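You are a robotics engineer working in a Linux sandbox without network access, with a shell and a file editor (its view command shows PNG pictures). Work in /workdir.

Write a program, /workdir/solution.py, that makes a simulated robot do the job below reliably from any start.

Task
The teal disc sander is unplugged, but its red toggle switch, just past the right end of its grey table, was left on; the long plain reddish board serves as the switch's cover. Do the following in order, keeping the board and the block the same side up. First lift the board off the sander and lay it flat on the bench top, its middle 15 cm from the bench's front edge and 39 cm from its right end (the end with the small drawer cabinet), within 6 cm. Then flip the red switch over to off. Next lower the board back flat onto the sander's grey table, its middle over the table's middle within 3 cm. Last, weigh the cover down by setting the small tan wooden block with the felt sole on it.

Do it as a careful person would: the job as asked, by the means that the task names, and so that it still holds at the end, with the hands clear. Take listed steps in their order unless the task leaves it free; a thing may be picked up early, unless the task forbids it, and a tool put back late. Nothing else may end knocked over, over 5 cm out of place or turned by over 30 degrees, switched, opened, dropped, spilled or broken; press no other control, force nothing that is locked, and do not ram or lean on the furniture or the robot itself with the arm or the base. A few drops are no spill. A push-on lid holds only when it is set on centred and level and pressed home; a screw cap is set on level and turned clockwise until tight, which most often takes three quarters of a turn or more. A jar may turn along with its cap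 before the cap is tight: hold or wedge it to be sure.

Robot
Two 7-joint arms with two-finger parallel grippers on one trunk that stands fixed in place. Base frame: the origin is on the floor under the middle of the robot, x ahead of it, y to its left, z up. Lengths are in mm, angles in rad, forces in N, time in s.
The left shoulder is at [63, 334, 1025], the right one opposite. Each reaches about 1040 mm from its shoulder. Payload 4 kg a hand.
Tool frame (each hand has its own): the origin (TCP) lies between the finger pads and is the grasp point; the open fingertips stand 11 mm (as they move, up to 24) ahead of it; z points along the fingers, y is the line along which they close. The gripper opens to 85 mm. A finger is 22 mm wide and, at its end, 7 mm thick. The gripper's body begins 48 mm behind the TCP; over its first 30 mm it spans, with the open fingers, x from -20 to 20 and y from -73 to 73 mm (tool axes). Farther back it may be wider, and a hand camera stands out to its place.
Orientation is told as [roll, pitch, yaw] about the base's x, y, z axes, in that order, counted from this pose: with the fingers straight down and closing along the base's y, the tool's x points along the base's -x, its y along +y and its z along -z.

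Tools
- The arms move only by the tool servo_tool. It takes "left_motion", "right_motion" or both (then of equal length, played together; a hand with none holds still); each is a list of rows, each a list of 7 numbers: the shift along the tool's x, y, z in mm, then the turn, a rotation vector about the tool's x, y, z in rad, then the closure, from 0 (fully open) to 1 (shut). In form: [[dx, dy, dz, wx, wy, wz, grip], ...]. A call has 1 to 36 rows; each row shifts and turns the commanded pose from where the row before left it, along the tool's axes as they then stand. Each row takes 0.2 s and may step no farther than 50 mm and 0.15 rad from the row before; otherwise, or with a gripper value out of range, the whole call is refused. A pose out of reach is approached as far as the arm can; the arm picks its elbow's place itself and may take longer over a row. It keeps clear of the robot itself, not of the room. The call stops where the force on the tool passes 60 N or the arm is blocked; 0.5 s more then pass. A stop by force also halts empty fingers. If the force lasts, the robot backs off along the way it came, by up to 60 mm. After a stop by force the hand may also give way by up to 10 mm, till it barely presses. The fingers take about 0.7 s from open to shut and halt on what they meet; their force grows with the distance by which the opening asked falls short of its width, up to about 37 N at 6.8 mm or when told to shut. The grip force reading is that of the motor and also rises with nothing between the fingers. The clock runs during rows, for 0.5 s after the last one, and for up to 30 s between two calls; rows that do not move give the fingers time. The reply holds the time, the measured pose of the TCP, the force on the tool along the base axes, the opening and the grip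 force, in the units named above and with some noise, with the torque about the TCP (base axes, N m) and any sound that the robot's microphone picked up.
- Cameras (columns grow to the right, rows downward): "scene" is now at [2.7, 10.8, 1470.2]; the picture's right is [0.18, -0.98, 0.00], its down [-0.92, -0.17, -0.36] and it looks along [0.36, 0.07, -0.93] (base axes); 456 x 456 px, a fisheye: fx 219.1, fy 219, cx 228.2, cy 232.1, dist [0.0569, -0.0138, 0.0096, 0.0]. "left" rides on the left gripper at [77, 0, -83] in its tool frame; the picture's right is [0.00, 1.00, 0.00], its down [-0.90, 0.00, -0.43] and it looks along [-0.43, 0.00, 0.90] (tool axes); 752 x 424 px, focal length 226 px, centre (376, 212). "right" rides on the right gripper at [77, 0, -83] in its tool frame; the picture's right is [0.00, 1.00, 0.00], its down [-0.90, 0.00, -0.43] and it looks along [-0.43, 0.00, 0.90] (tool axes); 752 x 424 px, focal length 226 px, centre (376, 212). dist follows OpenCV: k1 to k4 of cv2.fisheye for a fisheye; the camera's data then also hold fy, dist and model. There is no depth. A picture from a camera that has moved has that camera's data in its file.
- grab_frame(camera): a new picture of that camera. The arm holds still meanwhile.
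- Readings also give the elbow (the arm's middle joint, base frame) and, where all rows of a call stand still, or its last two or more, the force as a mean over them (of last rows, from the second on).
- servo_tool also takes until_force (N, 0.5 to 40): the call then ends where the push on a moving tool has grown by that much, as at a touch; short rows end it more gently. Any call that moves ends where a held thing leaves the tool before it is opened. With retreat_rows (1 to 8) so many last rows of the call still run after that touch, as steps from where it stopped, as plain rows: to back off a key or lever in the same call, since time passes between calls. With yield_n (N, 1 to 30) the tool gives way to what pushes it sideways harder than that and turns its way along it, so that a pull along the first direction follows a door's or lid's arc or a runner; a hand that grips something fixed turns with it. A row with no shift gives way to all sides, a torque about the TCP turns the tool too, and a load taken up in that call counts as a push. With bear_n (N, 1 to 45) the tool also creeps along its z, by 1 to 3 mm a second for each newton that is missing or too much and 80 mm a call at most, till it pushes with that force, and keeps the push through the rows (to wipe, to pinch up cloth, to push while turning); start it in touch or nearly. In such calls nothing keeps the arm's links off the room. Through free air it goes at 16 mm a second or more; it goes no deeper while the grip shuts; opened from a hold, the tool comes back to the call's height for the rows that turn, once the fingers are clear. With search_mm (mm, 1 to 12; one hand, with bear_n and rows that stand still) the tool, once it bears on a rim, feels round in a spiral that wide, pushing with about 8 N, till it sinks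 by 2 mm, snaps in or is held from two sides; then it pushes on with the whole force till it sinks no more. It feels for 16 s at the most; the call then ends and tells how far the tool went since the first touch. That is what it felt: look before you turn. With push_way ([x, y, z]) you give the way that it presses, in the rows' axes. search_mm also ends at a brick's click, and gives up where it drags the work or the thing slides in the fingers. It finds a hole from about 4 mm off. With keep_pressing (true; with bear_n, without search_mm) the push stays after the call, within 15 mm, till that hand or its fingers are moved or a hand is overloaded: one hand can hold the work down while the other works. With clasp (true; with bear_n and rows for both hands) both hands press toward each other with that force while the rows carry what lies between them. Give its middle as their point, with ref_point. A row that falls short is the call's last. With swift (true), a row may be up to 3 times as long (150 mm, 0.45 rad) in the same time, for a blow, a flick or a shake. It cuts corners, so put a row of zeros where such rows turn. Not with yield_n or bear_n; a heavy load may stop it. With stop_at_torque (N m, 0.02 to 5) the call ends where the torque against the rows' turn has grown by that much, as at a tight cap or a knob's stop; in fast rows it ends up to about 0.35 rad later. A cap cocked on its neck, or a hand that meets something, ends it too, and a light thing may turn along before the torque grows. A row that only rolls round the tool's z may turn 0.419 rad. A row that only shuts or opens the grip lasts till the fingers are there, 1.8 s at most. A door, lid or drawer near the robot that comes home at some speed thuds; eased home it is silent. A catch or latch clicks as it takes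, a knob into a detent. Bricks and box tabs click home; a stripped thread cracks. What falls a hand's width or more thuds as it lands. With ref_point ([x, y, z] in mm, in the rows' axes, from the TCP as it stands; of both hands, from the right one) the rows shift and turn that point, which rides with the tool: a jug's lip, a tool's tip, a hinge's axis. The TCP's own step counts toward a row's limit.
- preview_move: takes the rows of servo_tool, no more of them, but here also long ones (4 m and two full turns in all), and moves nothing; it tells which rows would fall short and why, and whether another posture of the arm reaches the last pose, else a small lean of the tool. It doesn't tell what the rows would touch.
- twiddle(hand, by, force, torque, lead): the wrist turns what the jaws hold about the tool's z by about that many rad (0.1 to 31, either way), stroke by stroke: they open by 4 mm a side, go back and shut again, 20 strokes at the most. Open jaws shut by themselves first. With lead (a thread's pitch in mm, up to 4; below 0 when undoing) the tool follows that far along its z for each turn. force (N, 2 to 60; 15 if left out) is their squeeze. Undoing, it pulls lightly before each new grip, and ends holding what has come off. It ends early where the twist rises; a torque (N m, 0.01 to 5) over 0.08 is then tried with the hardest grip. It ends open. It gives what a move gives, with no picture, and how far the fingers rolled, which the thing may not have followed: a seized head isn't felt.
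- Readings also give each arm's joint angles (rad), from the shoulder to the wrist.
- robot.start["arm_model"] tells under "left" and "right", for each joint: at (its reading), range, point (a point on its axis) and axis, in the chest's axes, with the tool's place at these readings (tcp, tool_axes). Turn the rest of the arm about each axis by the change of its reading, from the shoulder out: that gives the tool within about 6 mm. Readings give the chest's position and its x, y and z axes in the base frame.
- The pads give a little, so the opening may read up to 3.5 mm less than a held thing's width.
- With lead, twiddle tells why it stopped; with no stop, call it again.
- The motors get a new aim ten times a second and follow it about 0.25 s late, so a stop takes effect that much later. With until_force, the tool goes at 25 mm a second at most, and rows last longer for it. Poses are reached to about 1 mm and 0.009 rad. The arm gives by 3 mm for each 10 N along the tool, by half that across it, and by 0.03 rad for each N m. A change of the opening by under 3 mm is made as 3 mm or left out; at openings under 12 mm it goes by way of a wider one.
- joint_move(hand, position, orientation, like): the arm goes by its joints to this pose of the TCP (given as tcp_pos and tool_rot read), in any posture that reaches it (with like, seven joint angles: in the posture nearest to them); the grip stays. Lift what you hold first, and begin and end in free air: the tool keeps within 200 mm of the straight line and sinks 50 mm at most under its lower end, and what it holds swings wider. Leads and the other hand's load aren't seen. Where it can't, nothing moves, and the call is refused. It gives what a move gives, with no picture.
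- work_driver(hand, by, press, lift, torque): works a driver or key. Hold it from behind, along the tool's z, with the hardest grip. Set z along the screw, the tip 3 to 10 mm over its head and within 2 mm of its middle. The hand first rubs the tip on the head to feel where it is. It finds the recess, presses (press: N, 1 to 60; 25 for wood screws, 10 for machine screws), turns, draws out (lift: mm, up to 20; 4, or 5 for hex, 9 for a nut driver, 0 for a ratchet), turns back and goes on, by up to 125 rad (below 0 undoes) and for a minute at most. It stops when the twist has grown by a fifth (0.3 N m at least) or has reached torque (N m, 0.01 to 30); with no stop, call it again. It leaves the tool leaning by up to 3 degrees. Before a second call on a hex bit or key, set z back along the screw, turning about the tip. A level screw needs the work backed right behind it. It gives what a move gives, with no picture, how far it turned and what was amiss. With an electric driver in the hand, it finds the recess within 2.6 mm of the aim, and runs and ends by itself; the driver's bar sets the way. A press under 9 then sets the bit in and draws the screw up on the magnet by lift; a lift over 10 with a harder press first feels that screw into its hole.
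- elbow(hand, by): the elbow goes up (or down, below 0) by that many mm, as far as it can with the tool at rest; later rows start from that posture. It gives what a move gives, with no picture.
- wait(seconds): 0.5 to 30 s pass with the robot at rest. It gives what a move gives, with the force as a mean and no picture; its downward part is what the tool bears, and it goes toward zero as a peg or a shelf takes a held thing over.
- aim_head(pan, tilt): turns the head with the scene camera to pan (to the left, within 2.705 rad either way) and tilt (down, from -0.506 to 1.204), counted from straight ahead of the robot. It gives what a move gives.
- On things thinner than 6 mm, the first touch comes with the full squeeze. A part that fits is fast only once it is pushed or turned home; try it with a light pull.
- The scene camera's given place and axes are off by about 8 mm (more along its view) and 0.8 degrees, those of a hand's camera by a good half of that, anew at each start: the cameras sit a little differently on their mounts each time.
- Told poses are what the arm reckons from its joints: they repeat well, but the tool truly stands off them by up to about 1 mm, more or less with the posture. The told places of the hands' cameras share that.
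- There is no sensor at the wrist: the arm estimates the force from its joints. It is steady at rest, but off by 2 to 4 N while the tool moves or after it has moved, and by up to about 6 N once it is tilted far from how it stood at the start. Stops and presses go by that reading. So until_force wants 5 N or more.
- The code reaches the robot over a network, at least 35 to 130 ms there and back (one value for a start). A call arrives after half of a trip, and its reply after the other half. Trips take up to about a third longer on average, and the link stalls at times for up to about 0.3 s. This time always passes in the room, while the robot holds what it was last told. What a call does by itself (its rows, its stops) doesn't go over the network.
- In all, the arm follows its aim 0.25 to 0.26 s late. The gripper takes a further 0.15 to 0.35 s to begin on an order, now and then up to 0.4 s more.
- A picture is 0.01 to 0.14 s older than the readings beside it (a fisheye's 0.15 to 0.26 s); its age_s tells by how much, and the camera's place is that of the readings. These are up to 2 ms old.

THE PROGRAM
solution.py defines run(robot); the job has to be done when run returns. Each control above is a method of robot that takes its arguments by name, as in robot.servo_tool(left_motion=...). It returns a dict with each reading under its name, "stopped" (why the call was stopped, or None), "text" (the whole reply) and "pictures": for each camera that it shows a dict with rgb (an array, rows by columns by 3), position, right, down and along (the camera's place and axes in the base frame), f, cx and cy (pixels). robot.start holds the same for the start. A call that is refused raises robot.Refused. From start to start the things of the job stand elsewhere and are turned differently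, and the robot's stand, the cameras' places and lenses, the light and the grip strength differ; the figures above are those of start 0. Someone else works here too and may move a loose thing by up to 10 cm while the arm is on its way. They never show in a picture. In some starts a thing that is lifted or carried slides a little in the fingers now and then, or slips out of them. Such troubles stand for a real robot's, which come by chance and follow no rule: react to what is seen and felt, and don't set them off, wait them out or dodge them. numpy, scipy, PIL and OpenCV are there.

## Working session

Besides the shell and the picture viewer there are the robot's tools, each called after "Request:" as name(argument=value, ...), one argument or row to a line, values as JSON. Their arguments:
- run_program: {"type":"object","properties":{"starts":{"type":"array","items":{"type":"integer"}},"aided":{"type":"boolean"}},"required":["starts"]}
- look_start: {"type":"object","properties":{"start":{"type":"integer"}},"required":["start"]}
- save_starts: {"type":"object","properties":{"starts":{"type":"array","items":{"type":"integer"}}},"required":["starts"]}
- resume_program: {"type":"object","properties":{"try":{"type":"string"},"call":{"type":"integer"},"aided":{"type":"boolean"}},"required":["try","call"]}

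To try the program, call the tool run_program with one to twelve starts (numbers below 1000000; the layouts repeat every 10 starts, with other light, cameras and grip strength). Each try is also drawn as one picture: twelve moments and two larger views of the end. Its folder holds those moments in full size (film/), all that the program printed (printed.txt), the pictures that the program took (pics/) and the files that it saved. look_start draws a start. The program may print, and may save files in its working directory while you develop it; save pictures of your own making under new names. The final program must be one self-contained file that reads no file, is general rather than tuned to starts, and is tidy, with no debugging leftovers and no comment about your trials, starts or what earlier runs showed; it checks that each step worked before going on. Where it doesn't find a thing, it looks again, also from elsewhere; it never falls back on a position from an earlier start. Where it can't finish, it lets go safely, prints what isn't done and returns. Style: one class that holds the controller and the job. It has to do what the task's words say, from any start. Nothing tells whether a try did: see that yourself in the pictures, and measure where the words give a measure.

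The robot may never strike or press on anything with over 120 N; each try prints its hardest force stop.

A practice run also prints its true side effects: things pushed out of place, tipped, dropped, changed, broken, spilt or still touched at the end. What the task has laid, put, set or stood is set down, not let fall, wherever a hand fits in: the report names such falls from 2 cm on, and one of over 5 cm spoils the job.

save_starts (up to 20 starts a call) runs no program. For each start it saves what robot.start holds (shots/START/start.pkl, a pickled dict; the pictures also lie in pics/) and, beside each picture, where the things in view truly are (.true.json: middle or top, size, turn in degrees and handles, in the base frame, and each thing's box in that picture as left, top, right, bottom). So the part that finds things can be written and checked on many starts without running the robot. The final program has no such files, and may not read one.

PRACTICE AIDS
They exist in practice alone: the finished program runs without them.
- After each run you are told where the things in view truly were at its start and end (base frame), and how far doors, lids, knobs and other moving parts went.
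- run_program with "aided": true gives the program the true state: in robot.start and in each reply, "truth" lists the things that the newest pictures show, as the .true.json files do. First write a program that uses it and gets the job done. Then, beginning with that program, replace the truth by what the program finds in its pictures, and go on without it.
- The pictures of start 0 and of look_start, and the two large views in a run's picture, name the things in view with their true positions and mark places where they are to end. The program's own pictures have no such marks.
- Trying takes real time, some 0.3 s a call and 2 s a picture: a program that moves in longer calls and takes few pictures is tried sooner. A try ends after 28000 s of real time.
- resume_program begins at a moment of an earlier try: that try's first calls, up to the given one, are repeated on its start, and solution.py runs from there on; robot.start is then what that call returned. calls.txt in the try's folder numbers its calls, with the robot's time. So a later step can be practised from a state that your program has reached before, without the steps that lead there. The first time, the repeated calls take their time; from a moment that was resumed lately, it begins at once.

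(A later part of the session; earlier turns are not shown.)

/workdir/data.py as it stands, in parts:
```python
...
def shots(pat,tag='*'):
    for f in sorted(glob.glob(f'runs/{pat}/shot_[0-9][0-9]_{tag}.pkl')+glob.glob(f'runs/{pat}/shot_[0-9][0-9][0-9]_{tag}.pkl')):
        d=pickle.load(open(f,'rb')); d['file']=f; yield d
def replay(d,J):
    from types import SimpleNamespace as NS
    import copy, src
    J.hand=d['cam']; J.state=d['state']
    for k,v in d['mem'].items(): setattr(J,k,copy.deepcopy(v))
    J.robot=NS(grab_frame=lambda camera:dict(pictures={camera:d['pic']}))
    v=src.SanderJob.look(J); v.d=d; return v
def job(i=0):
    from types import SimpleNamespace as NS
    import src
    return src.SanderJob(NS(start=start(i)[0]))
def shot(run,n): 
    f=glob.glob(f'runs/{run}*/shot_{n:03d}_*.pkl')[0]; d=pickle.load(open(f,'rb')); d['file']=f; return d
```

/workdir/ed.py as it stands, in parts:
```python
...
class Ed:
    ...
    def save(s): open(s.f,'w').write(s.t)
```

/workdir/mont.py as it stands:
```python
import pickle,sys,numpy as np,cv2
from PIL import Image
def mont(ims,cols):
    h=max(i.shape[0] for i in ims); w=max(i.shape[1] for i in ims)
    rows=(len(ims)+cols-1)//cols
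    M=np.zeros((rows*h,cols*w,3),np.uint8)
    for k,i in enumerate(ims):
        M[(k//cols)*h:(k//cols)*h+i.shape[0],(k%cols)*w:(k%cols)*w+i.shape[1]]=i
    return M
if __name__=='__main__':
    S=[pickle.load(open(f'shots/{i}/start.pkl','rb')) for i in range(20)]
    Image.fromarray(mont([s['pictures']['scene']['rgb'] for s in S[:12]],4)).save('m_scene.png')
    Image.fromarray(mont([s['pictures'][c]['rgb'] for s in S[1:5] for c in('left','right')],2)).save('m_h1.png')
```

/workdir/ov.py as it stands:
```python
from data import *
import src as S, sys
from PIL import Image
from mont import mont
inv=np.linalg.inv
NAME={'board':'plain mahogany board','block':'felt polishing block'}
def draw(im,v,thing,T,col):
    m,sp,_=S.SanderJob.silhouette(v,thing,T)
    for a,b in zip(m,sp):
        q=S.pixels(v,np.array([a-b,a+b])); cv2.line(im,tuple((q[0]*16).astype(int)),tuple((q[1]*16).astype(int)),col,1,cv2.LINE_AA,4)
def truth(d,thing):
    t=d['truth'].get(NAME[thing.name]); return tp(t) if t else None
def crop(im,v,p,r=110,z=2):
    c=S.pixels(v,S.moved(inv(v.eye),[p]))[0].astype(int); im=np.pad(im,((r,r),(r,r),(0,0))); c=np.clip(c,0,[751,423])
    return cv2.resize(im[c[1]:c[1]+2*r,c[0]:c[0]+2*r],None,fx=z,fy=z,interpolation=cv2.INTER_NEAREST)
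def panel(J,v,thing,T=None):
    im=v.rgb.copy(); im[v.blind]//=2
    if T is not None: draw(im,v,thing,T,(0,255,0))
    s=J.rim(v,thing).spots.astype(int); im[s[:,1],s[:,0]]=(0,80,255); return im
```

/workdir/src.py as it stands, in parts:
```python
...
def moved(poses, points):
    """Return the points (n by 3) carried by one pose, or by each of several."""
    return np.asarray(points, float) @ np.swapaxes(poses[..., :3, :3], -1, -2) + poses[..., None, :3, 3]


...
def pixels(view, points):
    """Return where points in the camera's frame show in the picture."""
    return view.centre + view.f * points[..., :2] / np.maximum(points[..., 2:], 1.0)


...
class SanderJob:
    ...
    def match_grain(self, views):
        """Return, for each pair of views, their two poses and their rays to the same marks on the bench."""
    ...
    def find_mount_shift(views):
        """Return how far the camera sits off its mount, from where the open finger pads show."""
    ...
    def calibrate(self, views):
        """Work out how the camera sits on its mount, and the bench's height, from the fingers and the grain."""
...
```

View /workdir/v.png

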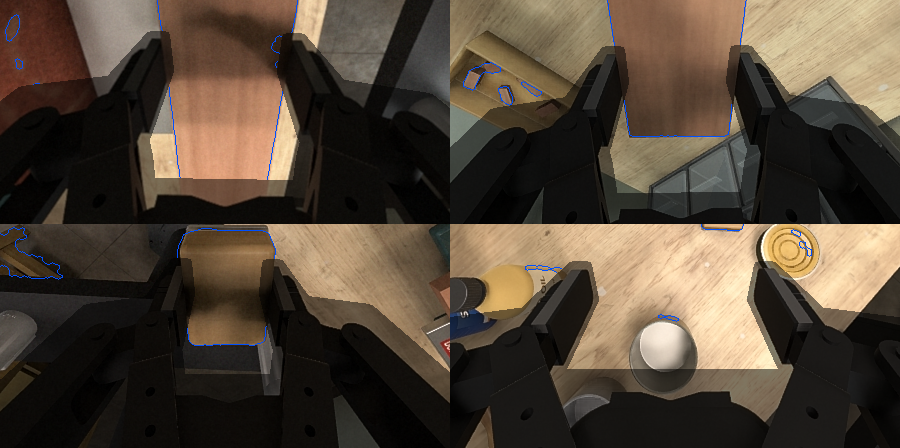

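Request:
run_program(
  starts=[30,31,32,33,34,35,36,38,39,41,43,47],
  aided=true,
)

```text
start 30: the program ran to its end; ended at 371 s after 159 calls; force stops 0; side effects: none; picture: runs/010_start30/film.png
truly, at the start (base frame, mm): plain mahogany board middle [558.0, -53.0, 1016.0], turned 0.0 degrees; sander table top [590.0, -50.0, 1010.0], turned 0.0 degrees; felt polishing block middle [744.0, 300.0, 894.0], turned -60.0 degrees; sanding disc middle [654.0, -50.0, 1015.0], turned to 0.0 degrees (shut 0.0, open 360.0); wax tin middle [580.0, 204.0, 895.0], turned -90.0 degrees
truly, at the end (base frame, mm): plain mahogany board middle [586.0, -52.0, 1016.0], turned 1.0 degrees; sander table top [590.0, -50.0, 1010.0], turned 0.0 degrees; felt polishing block middle [586.0, -52.0, 1036.0], turned -66.0 degrees; oil pot middle [610.0, 444.0, 910.0], turned 0.0 degrees; wood offcut middle [533.0, -576.0, 891.0], turned -122.0 degrees
truly, parts that move: sanding disc turns from 0 (shut) to 360 (open) degrees: 0 at the start, 0 to 0 on the way, 0 at the end; sander switch turns from -24 (shut) to 24 (open) degrees: 24 at the start, -24 to 24 on the way, -24 at the end; right side bench drawer slides from 0 (shut) to 385 (open) mm: 0 at the start, 0 to 0 on the way, 0 at the end; top left small parts cabinet drawer slides from 0 (shut) to 125 (open) mm: 0 at the start, 0 to 0 on the way, 0 at the end; middle second small parts cabinet drawer slides from 0 (shut) to 125 (open) mm: 0 at the start, 0 to 0 on the way, 0 at the end; middle left small parts cabinet drawer slides from 0 (shut) to 125 (open) mm: 0 at the start, 0 to 0 on the way, 0 at the end; bottom left small parts cabinet drawer slides from 0 (shut) to 125 (open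) mm: 0 at the start, 0 to 0 on the way, 0 at the end; bottom second small parts cabinet drawer slides from 0 (shut) to 125 (open) mm: 0 at the start, 0 to 0 on the way, 0 at the end
The job is done.

start 31: the program ran to its end; ended at 472 s after 183 calls; force stops 0; side effects: none; picture: runs/010_start31/film.png
truly, at the start (base frame, mm): plain mahogany board middle [326.0, -544.0, 1016.0], turned -45.0 degrees; side bench top top [473.0, -571.0, 880.0], turned -135.0 degrees; sander table top [311.0, -523.0, 1010.0], turned -45.0 degrees; felt polishing block middle [656.0, -279.0, 894.0], turned 134.0 degrees; sanding disc middle [357.0, -569.0, 1015.0], turned to 0.0 degrees (shut 0.0, open 360.0); wax tin middle [489.0, -331.0, 895.0], turned -135.0 degrees; oil pot middle [680.0, -182.0, 910.0], turned -45.0 degrees
truly, at the end (base frame, mm): plain mahogany board middle [304.0, -523.0, 1016.0], turned -45.0 degrees; side bench top top [473.0, -571.0, 880.0], turned -135.0 degrees; sander table top [311.0, -523.0, 1010.0], turned -45.0 degrees; felt polishing block middle [304.0, -523.0, 1036.0], turned -22.0 degrees; sanding disc middle [357.0, -569.0, 1015.0], turned to 0.0 degrees (shut 0.0, open 360.0); wax tin middle [489.0, -331.0, 895.0], turned -135.0 degrees
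truly, parts that move: sanding disc turns from 0 (shut) to 360 (open) degrees: 0 at the start, 0 to 0 on the way, 0 at the end; right side bench drawer slides from 0 (shut) to 385 (open) mm: 0 at the start, 0 to 0 on the way, 0 at the end; top left small parts cabinet drawer slides from 0 (shut) to 125 (open) mm: 0 at the start, 0 to 0 on the way, 0 at the end; middle left small parts cabinet drawer slides from 0 (shut) to 125 (open) mm: 0 at the start, 0 to 0 on the way, 0 at the end; top second small parts cabinet drawer slides from 0 (shut) to 125 (open) mm: 0 at the start, 0 to 0 on the way, 0 at the end; middle second small parts cabinet drawer slides from 0 (shut) to 125 (open) mm: 0 at the start, 0 to 0 on the way, 0 at the end; bottom left small parts cabinet drawer slides from 0 (shut) to 125 (open) mm: 0 at the start, 0 to 0 on the way, 0 at the end; bottom second small parts cabinet drawer slides from 0 (shut) to 125 (open) mm: 0 at the start, 0 to 0 on the way, 0 at the end
Trying again: the right arm was stopped: stopped in row 6 (right hand): the held thing left the tool; the comm
The job is done.

start 32: the program ran to its end; ended at 399 s after 156 calls; force stops 0; side effects: none; picture: runs/010_start32/film.png
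truly, at the start (base frame, mm): plain mahogany board middle [359.0, -495.0, 1016.0], turned -45.0 degrees; sander table top [347.0, -488.0, 1010.0], turned -45.0 degrees; felt polishing block middle [462.0, -184.0, 894.0], turned -178.0 degrees; sanding disc middle [392.0, -533.0, 1015.0], turned to 0.0 degrees (shut 0.0, open 360.0); wax tin middle [531.0, -289.0, 895.0], turned -135.0 degrees
truly, at the end (base frame, mm): plain mahogany board middle [342.0, -489.0, 1016.0], turned -45.0 degrees; sander table top [347.0, -488.0, 1010.0], turned -45.0 degrees; felt polishing block middle [340.0, -490.0, 1036.0], turned 158.0 degrees; sanding disc middle [392.0, -533.0, 1015.0], turned to 0.0 degrees (shut 0.0, open 360.0); wax tin middle [531.0, -289.0, 895.0], turned -135.0 degrees
truly, parts that move: sanding disc turns from 0 (shut) to 360 (open) degrees: 0 at the start, 0 to 0 on the way, 0 at the end; right side bench drawer slides from 0 (shut) to 385 (open) mm: 0 at the start, 0 to 0 on the way, 0 at the end; top left small parts cabinet drawer slides from 0 (shut) to 125 (open) mm: 0 at the start, 0 to 0 on the way, 0 at the end; middle left small parts cabinet drawer slides from 0 (shut) to 125 (open) mm: 0 at the start, 0 to 0 on the way, 0 at the end; bottom left small parts cabinet drawer slides from 0 (shut) to 125 (open) mm: 0 at the start, 0 to 0 on the way, 0 at the end; top second small parts cabinet drawer slides from 0 (shut) to 125 (open) mm: 0 at the start, 0 to 0 on the way, 0 at the end; middle second small parts cabinet drawer slides from 0 (shut) to 125 (open) mm: 0 at the start, 0 to 0 on the way, 0 at the end; bottom second small parts cabinet drawer slides from 0 (shut) to 125 (open) mm: 0 at the start, 0 to 0 on the way, 0 at the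 end
The job is done.

start 33: the program ran to its end; ended at 354 s after 148 calls; force stops 0; side effects: none; picture: runs/010_start33/film.png
truly, at the start (base frame, mm): plain mahogany board middle [471.0, 331.0, 1016.0], turned 45.0 degrees; side bench top top [536.0, 508.0, 880.0], turned -45.0 degrees; sander table top [488.0, 346.0, 1010.0], turned 45.0 degrees; felt polishing block middle [193.0, 605.0, 894.0], turned -36.0 degrees; sanding disc middle [534.0, 392.0, 1015.0], turned to 0.0 degrees (shut 0.0, open 360.0); wax tin middle [308.0, 512.0, 895.0], turned -45.0 degrees
truly, at the end (base frame, mm): plain mahogany board middle [486.0, 344.0, 1016.0], turned 45.0 degrees; side bench top top [536.0, 508.0, 880.0], turned -45.0 degrees; sander switch middle [587.0, 273.0, 966.0], turned to -24.0 degrees (shut -24.0, open 24.0); sander table top [488.0, 346.0, 1010.0], turned 45.0 degrees; felt polishing block middle [486.0, 344.0, 1036.0], turned -113.0 degrees; sanding disc middle [534.0, 392.0, 1015.0], turned to 0.0 degrees (shut 0.0, open 360.0); wax tin middle [308.0, 512.0, 895.0], turned -45.0 degrees
truly, parts that move: sanding disc turns from 0 (shut) to 360 (open) degrees: 0 at the start, 0 to 0 on the way, 0 at the end; sander switch turns from -24 (shut) to 24 (open) degrees: 24 at the start, -24 to 24 on the way, -24 at the end; right side bench drawer slides from 0 (shut) to 385 (open) mm: 0 at the start, 0 to 0 on the way, 0 at the end; top left small parts cabinet drawer slides from 0 (shut) to 125 (open) mm: 0 at the start, 0 to 0 on the way, 0 at the end; middle left small parts cabinet drawer slides from 0 (shut) to 125 (open) mm: 0 at the start, 0 to 0 on the way, 0 at the end; top second small parts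 cabinet drawer slides from 0 (shut) to 125 (open) mm: 0 at the start, 0 to 0 on the way, 0 at the end; middle second small parts cabinet drawer slides from 0 (shut) to 125 (open) mm: 0 at the start, 0 to 0 on the way, 0 at the end; bottom left small parts cabinet drawer slides from 0 (shut) to 125 (open) mm: 0 at the start, 0 to 0 on the way, 0 at the end
The job is done.

start 34: the program ran to its end; ended at 400 s after 170 calls; force stops 0; side effects: none; picture: runs/010_start34/film.png
truly, at the start (base frame, mm): plain mahogany board middle [660.0, -49.0, 1016.0], turned 0.0 degrees; side bench top top [788.0, 30.0, 880.0], turned -90.0 degrees; sander switch middle [682.0, -172.0, 966.0], turned to 24.0 degrees (shut -24.0, open 24.0); sander table top [640.0, -50.0, 1010.0], turned 0.0 degrees; felt polishing block middle [678.0, 368.0, 894.0], turned -175.0 degrees; sanding disc middle [704.0, -50.0, 1015.0], turned to 0.0 degrees (shut 0.0, open 360.0); wax tin middle [630.0, 225.0, 895.0], turned -90.0 degrees
truly, at the end (base frame, mm): plain mahogany board middle [638.0, -52.0, 1016.0], turned -1.0 degrees; sander switch middle [658.0, -172.0, 966.0], turned to -24.0 degrees (shut -24.0, open 24.0); sander table top [640.0, -50.0, 1010.0], turned 0.0 degrees; felt polishing block middle [635.0, -52.0, 1036.0], turned 157.0 degrees
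truly, parts that move: sander switch turns from -24 (shut) to 24 (open) degrees: 24 at the start, -24 to 24 on the way, -24 at the end; sanding disc turns from 0 (shut) to 360 (open) degrees: 0 at the start, 0 to 0 on the way, 0 at the end; top second small parts cabinet drawer slides from 0 (shut) to 125 (open) mm: 0 at the start, 0 to 0 on the way, 0 at the end; right side bench drawer slides from 0 (shut) to 385 (open) mm: 0 at the start, 0 to 0 on the way, 0 at the end; top left small parts cabinet drawer slides from 0 (shut) to 125 (open) mm: 0 at the start, 0 to 0 on the way, 0 at the end; middle second small parts cabinet drawer slides from 0 (shut) to 125 (open) mm: 0 at the start, 0 to 0 on the way, 0 at the end; middle left small parts cabinet drawer slides from 0 (shut) to 125 (open) mm: 0 at the start, 0 to 0 on the way, 0 at the end; bottom left small parts cabinet drawer slides from 0 (shut) to 125 (open) mm: 0 at the start, 0 to 0 on the way, 0 at the end
Trying again: the block is not where it was
The job is done.

start 35: the program ran to its end; ended at 594 s after 201 calls; force stops 0; side effects: none; picture: runs/010_start35/film.png
truly, at the start (base frame, mm): plain mahogany board middle [596.0, -4.0, 1016.0], turned 0.0 degrees; sander switch middle [632.0, -122.0, 966.0], turned to 24.0 degrees (shut -24.0, open 24.0); sander table top [590.0, 0.0, 1010.0], turned 0.0 degrees; felt polishing block middle [705.0, 306.0, 894.0], turned 34.0 degrees; sanding disc middle [654.0, 0.0, 1015.0], turned to 0.0 degrees (shut 0.0, open 360.0); wax tin middle [580.0, 274.0, 895.0], turned -90.0 degrees
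truly, at the end (base frame, mm): plain mahogany board middle [568.0, -254.0, 886.0], turned 63.0 degrees; sander switch middle [608.0, -122.0, 966.0], turned to -24.0 degrees (shut -24.0, open 24.0); sander table top [590.0, 0.0, 1010.0], turned 0.0 degrees; felt polishing block middle [705.0, 306.0, 894.0], turned 34.0 degrees; wood offcut middle [533.0, -526.0, 891.0], turned -122.0 degrees; wax tin middle [580.0, 274.0, 895.0], turned -90.0 degrees; wood offcut middle [520.0, -570.0, 891.0], turned -82.0 degrees
truly, parts that move: sander switch turns from -24 (shut) to 24 (open) degrees: 24 at the start, -24 to 24 on the way, -24 at the end; sanding disc turns from 0 (shut) to 360 (open) degrees: 0 at the start, 0 to 0 on the way, 0 at the end; top second small parts cabinet drawer slides from 0 (shut) to 125 (open) mm: 0 at the start, 0 to 0 on the way, 0 at the end; top left small parts cabinet drawer slides from 0 (shut) to 125 (open) mm: 0 at the start, 0 to 0 on the way, 0 at the end; right side bench drawer slides from 0 (shut) to 385 (open) mm: 0 at the start, 0 to 0 on the way, 0 at the end; middle second small parts cabinet drawer slides from 0 (shut) to 125 (open) mm: 0 at the start, 0 to 0 on the way, 0 at the end; middle left small parts cabinet drawer slides from 0 (shut) to 125 (open) mm: 0 at the start, 0 to 0 on the way, 0 at the end; bottom left small parts cabinet drawer slides from 0 (shut) to 125 (open) mm: 0 at the start, 0 to 0 on the way, 0 at the end
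Trying again: the fingers did not close squarely on the board
Trying again: there is no way to move the board
Trying again: there is no way to move the board
Trying again: there is no way to move the board
Trying again: the fingers did not close squarely on the board
Trying again: there is no way to move the board
Trying again: there is no way to move the board
Trying again: there is no way to move the board
Trying again: there is no way to move the board
Trying again: the fingers did not close squarely on the board
Trying again: there is no way to move the board
Trying again: there is no way to move the board
Trying again: there is no way to move the board
Not done: laying the board back on the sander's table; setting the block on the board

start 36: the program ran to its end; ended at 645 s after 255 calls; force stops 0; side effects: none; picture: runs/010_start36/film.png
truly, at the start (base frame, mm): plain mahogany board middle [496.0, 349.0, 1016.0], turned 45.0 degrees; side bench top top [536.0, 508.0, 880.0], turned -45.0 degrees; sander table top [488.0, 346.0, 1010.0], turned 45.0 degrees; felt polishing block middle [384.0, 675.0, 894.0], turned -103.0 degrees; sanding disc middle [534.0, 392.0, 1015.0], turned to 0.0 degrees (shut 0.0, open 360.0); wax tin middle [289.0, 532.0, 895.0], turned -45.0 degrees
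truly, at the end (base frame, mm): plain mahogany board middle [486.0, 345.0, 1016.0], turned 45.0 degrees; side bench top top [536.0, 508.0, 880.0], turned -45.0 degrees; sander switch middle [587.0, 273.0, 966.0], turned to -24.0 degrees (shut -24.0, open 24.0); sander table top [488.0, 346.0, 1010.0], turned 45.0 degrees; felt polishing block middle [487.0, 344.0, 1036.0], turned -135.0 degrees; sanding disc middle [534.0, 392.0, 1015.0], turned to 0.0 degrees (shut 0.0, open 360.0); wax tin middle [289.0, 532.0, 895.0], turned -45.0 degrees
truly, parts that move: sanding disc turns from 0 (shut) to 360 (open) degrees: 0 at the start, 0 to 0 on the way, 0 at the end; sander switch turns from -24 (shut) to 24 (open) degrees: 24 at the start, -24 to 24 on the way, -24 at the end; right side bench drawer slides from 0 (shut) to 385 (open) mm: 0 at the start, 0 to 0 on the way, 0 at the end; top left small parts cabinet drawer slides from 0 (shut) to 125 (open) mm: 0 at the start, 0 to 0 on the way, 0 at the end; middle left small parts cabinet drawer slides from 0 (shut) to 125 (open) mm: 0 at the start, 0 to 0 on the way, 0 at the end; top second small parts cabinet drawer slides from 0 (shut) to 125 (open) mm: 0 at the start, 0 to 0 on the way, 0 at the end; middle second small parts cabinet drawer slides from 0 (shut) to 125 (open) mm: 0 at the start, 0 to 0 on the way, 0 at the end; bottom left small parts cabinet drawer slides from 0 (shut) to 125 (open) mm: 0 at the start, 0 to 0 on the way, 0 at the end
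Trying again: the block is not where it was
Trying again: the left arm was stopped: stopped in row 11 (left hand): the held thing left the tool; the comma
Trying again: the left arm was stopped: stopped in row 6 (left hand): the held thing left the tool; the comman
The job is done.

start 38: the program ran to its end; ended at 502 s after 204 calls; force stops 0; side effects: none; picture: runs/010_start38/film.png
truly, at the start (base frame, mm): plain mahogany board middle [332.0, -541.0, 1016.0], turned -45.0 degrees; side bench top top [473.0, -571.0, 880.0], turned -135.0 degrees; sander table top [311.0, -523.0, 1010.0], turned -45.0 degrees; felt polishing block middle [719.0, -400.0, 894.0], turned -123.0 degrees; sanding disc middle [357.0, -569.0, 1015.0], turned to 0.0 degrees (shut 0.0, open 360.0); wax tin middle [492.0, -329.0, 895.0], turned -135.0 degrees; oil pot middle [682.0, -180.0, 910.0], turned -45.0 degrees
truly, at the end (base frame, mm): plain mahogany board middle [307.0, -520.0, 1016.0], turned -45.0 degrees; side bench top top [473.0, -571.0, 880.0], turned -135.0 degrees; felt polishing block middle [305.0, -518.0, 1036.0], turned -90.0 degrees; sanding disc middle [357.0, -569.0, 1015.0], turned to 0.0 degrees (shut 0.0, open 360.0); wax tin middle [492.0, -329.0, 895.0], turned -135.0 degrees
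truly, parts that move: sanding disc turns from 0 (shut) to 360 (open) degrees: 0 at the start, 0 to 0 on the way, 0 at the end; right side bench drawer slides from 0 (shut) to 385 (open) mm: 0 at the start, 0 to 0 on the way, 0 at the end; bottom left small parts cabinet drawer slides from 0 (shut) to 125 (open) mm: 0 at the start, 0 to 0 on the way, 0 at the end; middle third small parts cabinet drawer slides from 0 (shut) to 125 (open) mm: 0 at the start, 0 to 0 on the way, 0 at the end; top third small parts cabinet drawer slides from 0 (shut) to 125 (open) mm: 0 at the start, 0 to 0 on the way, 0 at the end; bottom third small parts cabinet drawer slides from 0 (shut) to 125 (open) mm: 0 at the start, 0 to 0 on the way, 0 at the end; bottom second small parts cabinet drawer slides from 0 (shut) to 125 (open) mm: 0 at the start, 0 to 0 on the way, 0 at the end; middle right small parts cabinet drawer slides from 0 (shut) to 125 (open) mm: 0 at the start, 0 to 0 on the way, 0 at the end
Trying again: the board is not where it was
Trying again: the right arm was stopped: stopped in row 5 (right hand): the held thing left the tool; the comm
The job is done.

start 39: the program ran to its end; ended at 361 s after 154 calls; force stops 0; side effects: none; picture: runs/010_start39/film.png
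truly, at the start (base frame, mm): plain mahogany board middle [668.0, -102.0, 1016.0], turned 0.0 degrees; side bench top top [788.0, -20.0, 880.0], turned -90.0 degrees; sander switch middle [682.0, -222.0, 966.0], turned to 24.0 degrees (shut -24.0, open 24.0); sander table top [640.0, -100.0, 1010.0], turned 0.0 degrees; felt polishing block middle [725.0, 181.0, 894.0], turned 58.0 degrees; wax tin middle [630.0, 138.0, 895.0], turned -90.0 degrees; sanding disc middle [704.0, -100.0, 1015.0], turned to 0.0 degrees (shut 0.0, open 360.0)
truly, at the end (base frame, mm): plain mahogany board middle [636.0, -96.0, 1016.0], turned 0.0 degrees; sander table top [640.0, -100.0, 1010.0], turned 0.0 degrees; felt polishing block middle [639.0, -48.0, 1036.0], turned 67.0 degrees
truly, parts that move: sander switch turns from -24 (shut) to 24 (open) degrees: 24 at the start, -24 to 24 on the way, -24 at the end; sanding disc turns from 0 (shut) to 360 (open) degrees: 0 at the start, 0 to 0 on the way, 0 at the end; right side bench drawer slides from 0 (shut) to 385 (open) mm: 0 at the start, 0 to 0 on the way, 0 at the end; top second small parts cabinet drawer slides from 0 (shut) to 125 (open) mm: 0 at the start, 0 to 0 on the way, 0 at the end; top left small parts cabinet drawer slides from 0 (shut) to 125 (open) mm: 0 at the start, 0 to 0 on the way, 0 at the end; middle left small parts cabinet drawer slides from 0 (shut) to 125 (open) mm: 0 at the start, 0 to 0 on the way, 0 at the end; bottom left small parts cabinet drawer slides from 0 (shut) to 125 (open) mm: 0 at the start, 0 to 0 on the way, 0 at the end; middle second small parts cabinet drawer slides from 0 (shut) to 125 (open) mm: 0 at the start, 0 to 0 on the way, 0 at the end
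The job is done.

start 41: the program ran to its end; ended at 406 s after 154 calls; force stops 0; side effects: none; picture: runs/010_start41/film.png
truly, at the start (base frame, mm): plain mahogany board middle [326.0, -544.0, 1016.0], turned -45.0 degrees; side bench top top [473.0, -571.0, 880.0], turned -135.0 degrees; sander table top [311.0, -523.0, 1010.0], turned -45.0 degrees; felt polishing block middle [656.0, -279.0, 894.0], turned 134.0 degrees; sanding disc middle [357.0, -569.0, 1015.0], turned to 0.0 degrees (shut 0.0, open 360.0); wax tin middle [489.0, -331.0, 895.0], turned -135.0 degrees; oil pot middle [680.0, -182.0, 910.0], turned -45.0 degrees
truly, at the end (base frame, mm): plain mahogany board middle [307.0, -522.0, 1016.0], turned -45.0 degrees; side bench top top [473.0, -571.0, 880.0], turned -135.0 degrees; sander table top [311.0, -523.0, 1010.0], turned -45.0 degrees; felt polishing block middle [325.0, -523.0, 1036.0], turned 67.0 degrees; sanding disc middle [357.0, -569.0, 1015.0], turned to 0.0 degrees (shut 0.0, open 360.0); wax tin middle [489.0, -331.0, 895.0], turned -135.0 degrees
truly, parts that move: sanding disc turns from 0 (shut) to 360 (open) degrees: 0 at the start, 0 to 0 on the way, 0 at the end; right side bench drawer slides from 0 (shut) to 385 (open) mm: 0 at the start, 0 to 0 on the way, 0 at the end; bottom left small parts cabinet drawer slides from 0 (shut) to 125 (open) mm: 0 at the start, 0 to 0 on the way, 0 at the end; sander switch turns from -24 (shut) to 24 (open) degrees: 24 at the start, -24 to 24 on the way, -24 at the end; top left small parts cabinet drawer slides from 0 (shut) to 125 (open) mm: 0 at the start, 0 to 0 on the way, 0 at the end; middle second small parts cabinet drawer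 slides from 0 (shut) to 125 (open) mm: 0 at the start, 0 to 0 on the way, 0 at the end; middle left small parts cabinet drawer slides from 0 (shut) to 125 (open) mm: 0 at the start, 0 to 0 on the way, 0 at the end; bottom second small parts cabinet drawer slides from 0 (shut) to 125 (open) mm: 0 at the start, 0 to 0 on the way, 0 at the end
The job is done.

start 43: the program ran to its end; ended at 348 s after 148 calls; force stops 0; side effects: none; picture: runs/010_start43/film.png
truly, at the start (base frame, mm): plain mahogany board middle [471.0, 331.0, 1016.0], turned 45.0 degrees; side bench top top [536.0, 508.0, 880.0], turned -45.0 degrees; sander table top [488.0, 346.0, 1010.0], turned 45.0 degrees; felt polishing block middle [193.0, 605.0, 894.0], turned -36.0 degrees; sanding disc middle [534.0, 392.0, 1015.0], turned to 0.0 degrees (shut 0.0, open 360.0); wax tin middle [308.0, 512.0, 895.0], turned -45.0 degrees
truly, at the end (base frame, mm): plain mahogany board middle [486.0, 344.0, 1016.0], turned 45.0 degrees; side bench top top [536.0, 508.0, 880.0], turned -45.0 degrees; sander switch middle [587.0, 273.0, 966.0], turned to -24.0 degrees (shut -24.0, open 24.0); sander table top [488.0, 346.0, 1010.0], turned 45.0 degrees; felt polishing block middle [487.0, 346.0, 1036.0], turned -113.0 degrees; sanding disc middle [534.0, 392.0, 1015.0], turned to 0.0 degrees (shut 0.0, open 360.0); wax tin middle [308.0, 512.0, 895.0], turned -45.0 degrees
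truly, parts that move: sanding disc turns from 0 (shut) to 360 (open) degrees: 0 at the start, 0 to 0 on the way, 0 at the end; sander switch turns from -24 (shut) to 24 (open) degrees: 24 at the start, -24 to 24 on the way, -24 at the end; right side bench drawer slides from 0 (shut) to 385 (open) mm: 0 at the start, 0 to 0 on the way, 0 at the end; top left small parts cabinet drawer slides from 0 (shut) to 125 (open) mm: 0 at the start, 0 to 0 on the way, 0 at the end; middle left small parts cabinet drawer slides from 0 (shut) to 125 (open) mm: 0 at the start, 0 to 0 on the way, 0 at the end; top second small parts cabinet drawer slides from 0 (shut) to 125 (open) mm: 0 at the start, 0 to 0 on the way, 0 at the end; middle second small parts cabinet drawer slides from 0 (shut) to 125 (open) mm: 0 at the start, 0 to 0 on the way, 0 at the end; bottom left small parts cabinet drawer slides from 0 (shut) to 125 (open) mm: 0 at the start, 0 to 0 on the way, 0 at the end
The job is done.

start 47: the program ran to its end; ended at 363 s after 155 calls; force stops 0; side effects: none; picture: runs/010_start47/film.png
truly, at the start (base frame, mm): plain mahogany board middle [668.0, -50.0, 1016.0], turned 0.0 degrees; side bench top top [788.0, 30.0, 880.0], turned -90.0 degrees; sander switch middle [682.0, -172.0, 966.0], turned to 24.0 degrees (shut -24.0, open 24.0); sander table top [640.0, -50.0, 1010.0], turned 0.0 degrees; felt polishing block middle [518.0, 386.0, 894.0], turned -58.0 degrees; wax tin middle [591.0, 260.0, 895.0], turned -90.0 degrees; sanding disc middle [704.0, -50.0, 1015.0], turned to 0.0 degrees (shut 0.0, open 360.0)
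truly, at the end (base frame, mm): plain mahogany board middle [638.0, -51.0, 1016.0], turned 0.0 degrees; sander table top [640.0, -50.0, 1010.0], turned 0.0 degrees; felt polishing block middle [637.0, -52.0, 1036.0], turned -23.0 degrees; wax tin middle [591.0, 260.0, 895.0], turned -90.0 degrees
truly, parts that move: sander switch turns from -24 (shut) to 24 (open) degrees: 24 at the start, -24 to 24 on the way, -24 at the end; sanding disc turns from 0 (shut) to 360 (open) degrees: 0 at the start, 0 to 0 on the way, 0 at the end; top second small parts cabinet drawer slides from 0 (shut) to 125 (open) mm: 0 at the start, 0 to 0 on the way, 0 at the end; top left small parts cabinet drawer slides from 0 (shut) to 125 (open) mm: 0 at the start, 0 to 0 on the way, 0 at the end; right side bench drawer slides from 0 (shut) to 385 (open) mm: 0 at the start, 0 to 0 on the way, 0 at the end; top third small parts cabinet drawer slides from 0 (shut) to 125 (open) mm: 0 at the start, 0 to 0 on the way, 0 at the end; middle left small parts cabinet drawer slides from 0 (shut) to 125 (open) mm: 0 at the start, 0 to 0 on the way, 0 at the end; bottom left small parts cabinet drawer slides from 0 (shut) to 125 (open) mm: 0 at the start, 0 to 0 on the way, 0 at the end
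The job is done.
```

```bash
cd /workdir; sed -n 1,40p runs/010_start35/log.txt | cut -c1-170; for s in 31 36 38; do echo == $s; grep -B2 -A5 "^Try.*left the tool" runs/010_start$s/log.txt | cut -c1-60,130-220 | grep -v "^Try" ; done; echo; for s in 39 41; do echo == $s; tail -12 runs/010_start$s/log.txt | cut -c1-150; done
```

```text
   28 calib right True [-0.8 -0.9  2.2] [-0.32, -0.67, -0.76] 891.3
   33 survey True [ 586.2   -5.1 1021.3] 0.98 corner (-161.0,-637.8,-130.0 y-0.0 t0.0)
   51    fit flat 0.69 (6.3,0.5,6.0 y-0.7 t0.0)
   51    fit free 1.00 (9.7,1.6,0.6 y-0.3 t4.6)
   51 #7 find board (9.7,1.6,0.6 y-0.3 t4.6) 1.00 1.1s
   51 plan right c3.73 grip [   0.  -118.    14.7] cam [-0.0, 1.0, 0.0] stops 5 (-10.9,-247.8,-124.0 y45.0 t0.0) 2.1s
   65  #8 look_again 1.00 [0.3 5.6 0. ] [ 0.  0. -0.]
Trying again: the fingers did not close squarely on the board
   88    fit flat 0.59 (-7.2,3.9,6.0 y174.0 t0.0)
   88    fit free 1.00 (-5.8,1.8,-1.3 y174.0 t5.2)
   88 #11 find board (-5.8,1.8,-1.3 y174.0 t5.2) 1.00 1.4s
   88 plan left c6.78 grip [   0.  -127.2   17.6] cam [-0.0, 0.88, 0.48] stops 5 (-32.9,-257.8,-124.0 y-120.0 t0.0) 7.3s
  121 calib left True [  3.5  -7.7 -12.4] [-0.16, -0.46, -0.83] 891.3
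  132  #17 grip_as_seen 0.99 [  2.   -1.4 -11. ] [-4.6 -0.  -0. ]
  135  #18 grip_as_seen 0.27 [ -0.6  -5.  -15.6] [-0.3 -0.  -0. ]
  138  #19 grip_as_seen 0.83 [  1.5 -20.  -64.1] [-30.6   0.    0. ]
  143  #20 grip_as_seen 0.94 [ -0.6  -1.3 -10.3] [-5.9  0.  -0. ]
  179 #22 find board (-32.5,-259.2,-124.0 y60.3 t0.0) 0.86 0.3s
  183 #23 knob [  46.2 -118.1  -38. ]
  200   servo  ['heard: click'] F [0.6, 0.5, 1.6] w 0.0 (38.9,-127.6,-21.7 y89
  214 #24 knob [  17.1 -117.6  -38. ]
  234    fit flat 0.77 (-32.3,-258.6,-124.0 y60.2 t0.0)
  234    fit free 1.00 (-30.7,-258.9,-130.8 y60.4 t4.1)
  234 #26 find board (-30.7,-258.9,-130.8 y60.4 t4.1) 1.00 1.0s
  234 plan None
  234 plan None
Trying again: there is no way to move the board
  262    fit flat 0.80 (-32.3,-259.0,-124.0 y60.2 t0.0)
  262    fit free 1.00 (-31.0,-259.2,-130.0 y60.4 t4.5)
  262 #28 find board (-31.0,-259.2,-130.0 y60.4 t4.5) 1.00 1.0s
  262 plan None
  262 plan None
Trying again: there is no way to move the board
  290    fit flat 0.78 (-32.5,-259.2,-124.0 y60.3 t0.0)
  290    fit free 0.99 (-31.2,-259.5,-129.3 y60.5 t5.2)
  290 #30 find board (-31.2,-259.5,-129.3 y60.5 t5.2) 0.99 1.0s
  290 plan None
  290 plan None
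Trying again: there is no way to move the board
  318    fit flat 0.78 (-32.1,-258.5,-124.0 y60.5 t0.0)
== 31
  314   servo stopped in row 6 (right hand): the held thing .5,415.4,29.4 y-92.
  314   go err 33.0 0.007 [0.02, 0.56, 0.07, 1.14, -0.23, 1.
  345    fit flat 0.79 (-3.7,-4.9,6.0 y179.9 t0.0)
  345    fit free 0.99 (-1.9,-3.0,2.8 y179.7 t8.4)
  345 #35 find board (-3.7,-4.9,6.0 y179.9 t0.0) 0.79 0.9s
  369 #37 find block (108.9,440.8,-116.0 y115.7 t0.0) 1.00 0
  369 plan right c1.30 grip [-4.1  0.  15.3] cam [-0.97, 0.0
== 36
  376   servo stopped in row 11 (left hand): the held thing 338.8,-76.4 y-1
  376   go err 98.8 1.223 [-0.41, 0.53, 0.22, 1.68, 0.49, 1.
  404 #41 find board (-1.9,1.0,6.0 y-0.2 t0.0) 1.00 0.4s
  432 #43 find block (179.9,344.5,-116.0 y69.8 t0.0) 0.99 0.
  446 #45 find block (179.6,344.5,-116.0 y70.1 t0.0) 1.00 0.
  446 plan left c1.03 grip [ 0.   0.  15.9] cam [-1.0, 0.0, 
  473  #48 grip_as_seen 1.00 [-0.  -0.3  0.2] [-0.   3.6  0.
  475   servo stopped in row 6 (left hand): the held thing l] w 0.0 (73.1,272.0,67.3 y-125
  475   go err 147.9 0.334 [-0.82, 0.18, -0.11, 1.55, 0.02, 
  505 #50 find board (-1.8,1.3,6.0 y-0.1 t0.0) 0.99 0.4s
  533 #52 find block (118.1,293.3,-116.0 y67.8 t0.0) 1.00 0.
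  548 #54 find block (117.6,293.0,-116.0 y68.0 t0.0) 1.00 0.
  548 plan left c0.77 grip [ 0.   0.  15.9] cam [-1.0, 0.0, 
  578  #58 grip_as_seen 1.00 [ 0.2 -0.5 -0.8] [ 0.   3.5 -0.
== 38
  352   servo stopped in row 5 (right hand): the held thing 5,374.6,-3.4 y-16
  352   go err 65.7 0.006 [-0.06, 0.72, -0.05, 0.97, 0.17, 1
  378 #41 find board (-3.4,0.2,6.0 y179.9 t0.0) 1.00 0.4s
  400 #43 find block (220.7,365.6,-116.0 y131.9 t0.0) 0.99 0
  400 plan right c4.52 grip [ 0.   5.9 10.2] cam [0.0, 0.87,
  424  #47 grip_as_seen 0.98 [ 2.5  6.4 -1. ] [ 4.  0. -0.]
  463 #51 find board (-3.2,0.3,6.0 y179.9 t0.0) 0.88 0.4s

== 39
  288  #34 look_again 0.52 [-3.6  9.3  0. ] [ 0.  0. -1.]
  292  #35 look_again 0.55 [ 1.  -3.5  0. ] [0.  0.  0.7]
  297  #36 grip_as_seen 0.85 [-3.3 -5.6 10.2] [-4.2  0.   0. ]
  301  #38 grip_as_seen 0.88 [-1.7  0.7 -8.1] [ 9.7  0.  -0. ]
  303  #39 grip_as_seen 0.86 [ 1.5 -0.1  5.2] [-3.6 -0.   0. ]
  303  #40 look_again 0.55 [-3.4  2.1  0. ] [0.  0.  0.8]
  330    fit flat 0.83 (-0.4,3.1,6.0 y-0.1 t0.0)
  330    fit free 0.90 (-0.9,0.2,8.2 y0.1 t7.2)
  330 #42 find board (-0.4,3.1,6.0 y-0.1 t0.0) 0.83 1.4s
  354    fit flat 0.78 (3.5,50.3,26.0 y67.6 t0.0)
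  354 #44 find block (3.5,50.3,26.0 y67.6 t0.0) 0.78 0.5s
The job is done.
== 41
  257 #27 find board (-2.3,-1.7,6.0 y-179.8 t0.0) 0.89 0.3s
  284 #29 find block (73.8,418.5,-116.0 y178.2 t0.0) 0.96 0.6s
  298 #31 find block (73.2,417.7,-116.0 y177.2 t0.0) 1.00 0.3s
  298 plan right c2.15 grip [ 0.   3.  11.3] cam [0.0, 0.97, -0.26] stops 5 (-2.3,-1.7,26.0 y112.7 t0.0) 1.8s
  323  #34 grip_as_seen 0.95 [-3.6  6.9  5.8] [10. -0. -0.]
  326  #35 grip_as_seen 0.79 [-3.5  9.2  4.3] [ 5.7 -0.  -0. ]
  330  #36 grip_as_seen 0.74 [0.  0.9 1.2] [ 2.8  0.  -0. ]
  366    fit flat 0.78 (-1.2,-1.6,6.0 y-179.9 t0.0)
  366    fit free 0.88 (-0.8,-1.7,4.9 y-179.9 t9.0)
  366 #39 find board (-1.2,-1.6,6.0 y-179.9 t0.0) 0.78 1.4s
  397 #41 find block (11.9,10.1,26.0 y114.0 t0.0) 0.95 0.5s
The job is done.
```

```bash
cd /workdir; grep -h calib runs/0{07,08,10}*/log.txt | awk '{print $3,$NF}' | tr '\n' ';'; cat > t8.py <<'E'
from ov import *
import sys
run=sys.argv[1]; ns=[int(a) for a in sys.argv[2:]]
J=job(0); views=[replay(shot(run,n),J) for n in ns]
shift=J.find_mount_shift(views); print(shift, [v.f for v in views], views[0].centre)
pairs=J.match_grain(views); print([len(p[1]) for p in pairs])
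ims=[]
bg=np.max([v.rgb for v in views],axis=0)
im=(255*(bg/255.)**.5).astype(np.uint8); z=3
im=cv2.resize(im[200:380,220:540],None,fx=4,fy=4,interpolation=cv2.INTER_NEAREST)
for side in (-1,1):
    c=S.moved(inv(S.MOUNT),np.multiply(S.PAD_OUTLINE,(1,side,1)))-shift
    q=(S.pixels(views[0],c)+.5-(220,200))*4
    cv2.polylines(im,[q.astype(np.int32)],False,(0,255,0),1)
top=np.hstack([cv2.resize(v.rgb,(426,240),interpolation=cv2.INTER_AREA) for v in views])
Image.fromarray(np.vstack([np.pad(top,((0,0),(0,2),(0,0))),im[:560]])).save('v.png')
E
python t8.py 010_start35 2 3 4
```

```text
right 882.0;left 882.0;right 880.0;right 881.4;left 881.4;right 881.8;left 881.8;left 881.6;right 881.2;right 879.3;left 879.3;right 877.1;left 877.1;right 883.0;left 883.0;right 883.2;right 882.6;left 881.4;right 881.2;left 881.2;right 891.3;left 891.3;left 880.8;right 880.1;right 875.1;left 875.1;right 879.9;left 880.7;right 879.8;left 879.8;[-1.75 -0.25  2.  ] [225.9, 225.9, 225.9] [375.5 211.5]
[144, 97, 70]grep: runs/007*/log.txt: No such file or directory
```

View /workdir/v.png

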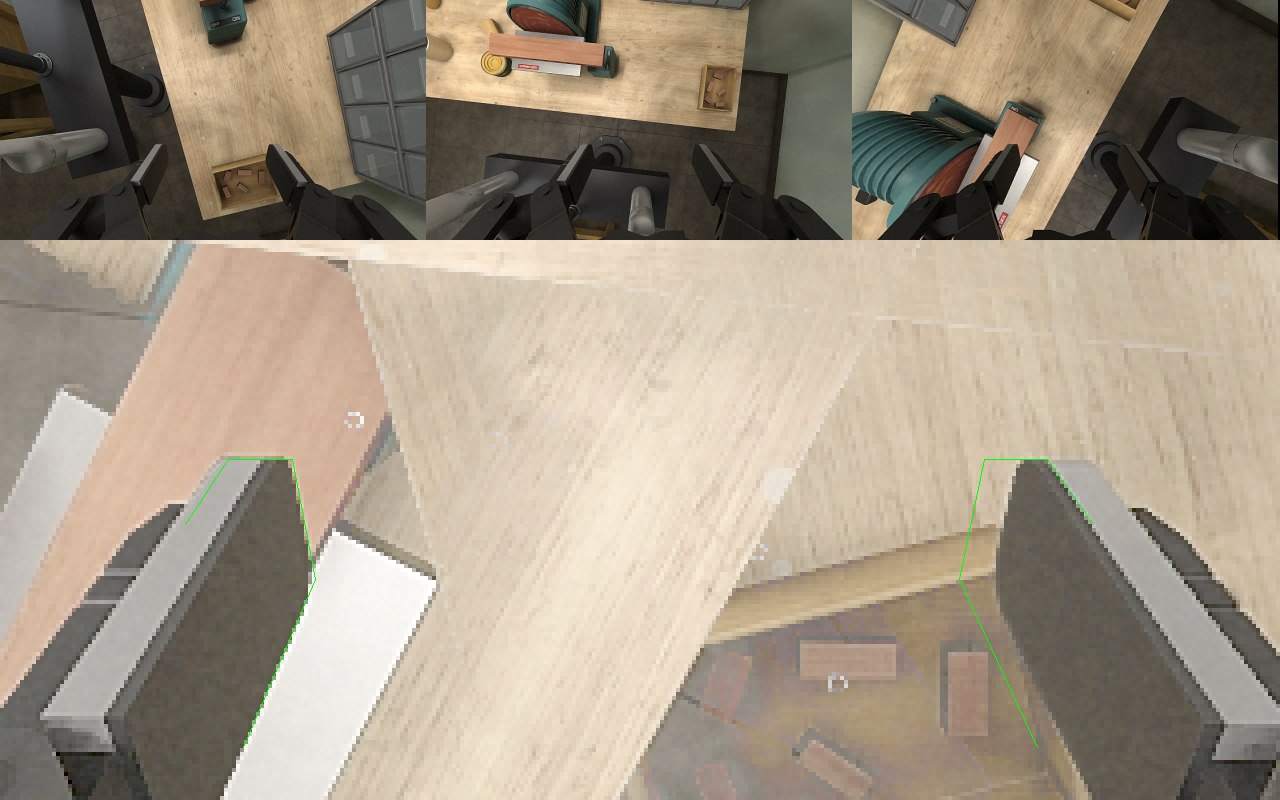

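```bash
cd /workdir; cat > calset.py <<'E'
from ov import *
import os
def cases(pats=('008*','009*','01*')):
    J=job(0)
    for pat in pats:
      for run in sorted(glob.glob('runs/'+pat)):
        run=os.path.basename(run); by={}
        for d in shots(run,'look_at-engage'): by.setdefault(d['cam'],[]).append(d)
        for cam,ds in by.items():
            yield run,cam,J,[replay(d,J) for d in ds[:3]]
def padpic(views,shift):
    bg=np.max([v.rgb for v in views],axis=0); im=(255*(bg/255.)**.5).astype(np.uint8); out=[]
    for side in (-1,1):
        c=S.moved(inv(S.MOUNT),np.multiply(S.PAD_OUTLINE,(1,side,1)))-shift
        q=S.pixels(views[0],c); o=(q.mean(0)-(35,45)).astype(int)
        p=cv2.resize(im[o[1]:o[1]+90,o[0]:o[0]+70],None,fx=3,fy=3,interpolation=cv2.INTER_NEAREST)
        cv2.polylines(p,[((q+.5-o)*3).astype(np.int32)],False,(0,255,0),1); out.append(p)
    return np.hstack(out)
E
cat > t9.py <<'E'
from calset import *
ims=[]; C=[]
for run,cam,J,views in cases():
    J.mount_error={}; J.bench_height=880.
    pairs=J.match_grain(views); sh=J.find_mount_shift(views)
    C.append((run,cam,views,pairs))
    eyes=[v.eye for v in views]; J.calibrate(views)
    for v,e in zip(views,eyes): v.eye=e
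    print(run,cam,sh,round(J.bench_height,1),[len(p[1]) for p in pairs],views[0].f)
    if abs(J.bench_height-880)>2.4: ims.append(padpic(views,sh))
pickle.dump(C,open('cal.pkl','wb'))
Image.fromarray(mont(ims,3)).save('v.png')
E
python t9.py
```

```text
008_start20 right [0.   3.25 8.75] 882.0 [182, 149, 92] 225.9
008_start20 left [1.25 4.25 0.25] 880.7 [107, 142, 154] 225.9
008_start22 right [-1.   -1.25 -6.25] 880.0 [158, 183, 125] 225.9
008_start24 right [-1.   -4.5   1.75] 881.5 [207, 196, 126] 225.9
008_start24 left [-1.  2.  8.] 881.5 [187, 276, 199] 225.9
008_start25 right [ 0.25 -0.25 -2.75] 881.8 [192, 187, 100] 225.9
008_start25 left [ 0.5   1.25 -3.  ] 880.4 [175, 238, 210] 225.9
008_start26 left [-1.25  2.75  4.75] 881.5 [111, 134, 120] 225.9
008_start28 right [ 2.25 -3.25 -6.5 ] 881.2 [293, 353, 238] 225.9
008_start29 right [0.75 1.75 3.5 ] 879.2 [278, 280, 157] 225.9
008_start29 left [-2.25  2.75 -6.25] 880.4 [96, 83, 70] 225.9
008_start37 right [ -6.5   -0.25 -11.  ] 877.1 [305, 343, 177] 225.9
008_start37 left [ -0.5    1.25 -11.75] 892.3 [201, 278, 196] 225.9
009_start0 right [ 2.   -2.25 -5.5 ] 882.2 [307, 240, 143] 225.9
009_start0 left [  2.75  -6.   -12.  ] 892.2 [157, 270, 187] 225.9
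009_start1 right [ 0.75 -3.75 -1.75] 880.1 [275, 400, 212] 225.9
009_start2 right [-2.25  1.   -0.75] 879.3 [206, 234, 168] 225.9
009_start3 left [ 0.75  3.   -4.  ] 879.5 [133, 196, 127] 225.9
009_start4 right [-1.5  -3.   -0.75] 883.3 [140, 135, 91] 225.9
009_start4 left [-4.    2.25 -5.25] 881.4 [105, 119, 91] 225.9
009_start5 right [-1.5  -2.25  5.25] 878.6 [217, 295, 127] 225.9
009_start5 left [6.   1.25 2.25] 881.3 [167, 222, 165] 225.9
010_start30 right [-2.25 -2.   -8.5 ] 883.0 [320, 346, 170] 225.9
010_start30 left [1.   2.25 0.  ] 880.4 [100, 126, 104] 225.9
010_start31 right [ 4.    2.75 -3.25] 883.2 [295, 354, 224] 225.9
010_start32 right [-1.5  0.5  1.5] 882.6 [147, 149, 128] 225.9
010_start33 left [ 2.25  1.   -6.5 ] 881.4 [149, 218, 176] 225.9
010_start34 right [-3.75 -6.   -9.5 ] 881.2 [122, 98, 67] 225.9
010_start34 left [ 0.   -1.75  0.  ] 879.2 [140, 191, 122] 225.9
010_start35 right [-1.75 -0.25  2.  ] 891.3 [144, 97, 70] 225.9
010_start35 left [  3.    -7.25 -12.5 ] 899.8 [92, 96, 85] 225.9
010_start36 left [ 4.25 -2.25  2.75] 880.8 [180, 239, 156] 225.9
010_start38 right [ 0.5  -2.25  0.25] 880.1 [130, 153, 109] 225.9
010_start39 right [-4.    2.75  0.5 ] 875.1 [190, 136, 87] 225.9
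010_start39 left [ 3.75  0.   -6.  ] 889.6 [154, 197, 161] 225.9
010_start41 right [ 1.5  4.5 -0.5] 879.9 [208, 237, 148] 225.9
010_start43 left [-1.25  0.25  1.  ] 880.7 [74, 43, 53] 225.9
010_start47 right [ 0.5   0.   -3.25] 879.8 [394, 418, 232] 225.9
010_start47 left [ 0.  0. -3.] 882.2 [229, 304, 220] 225.9
```

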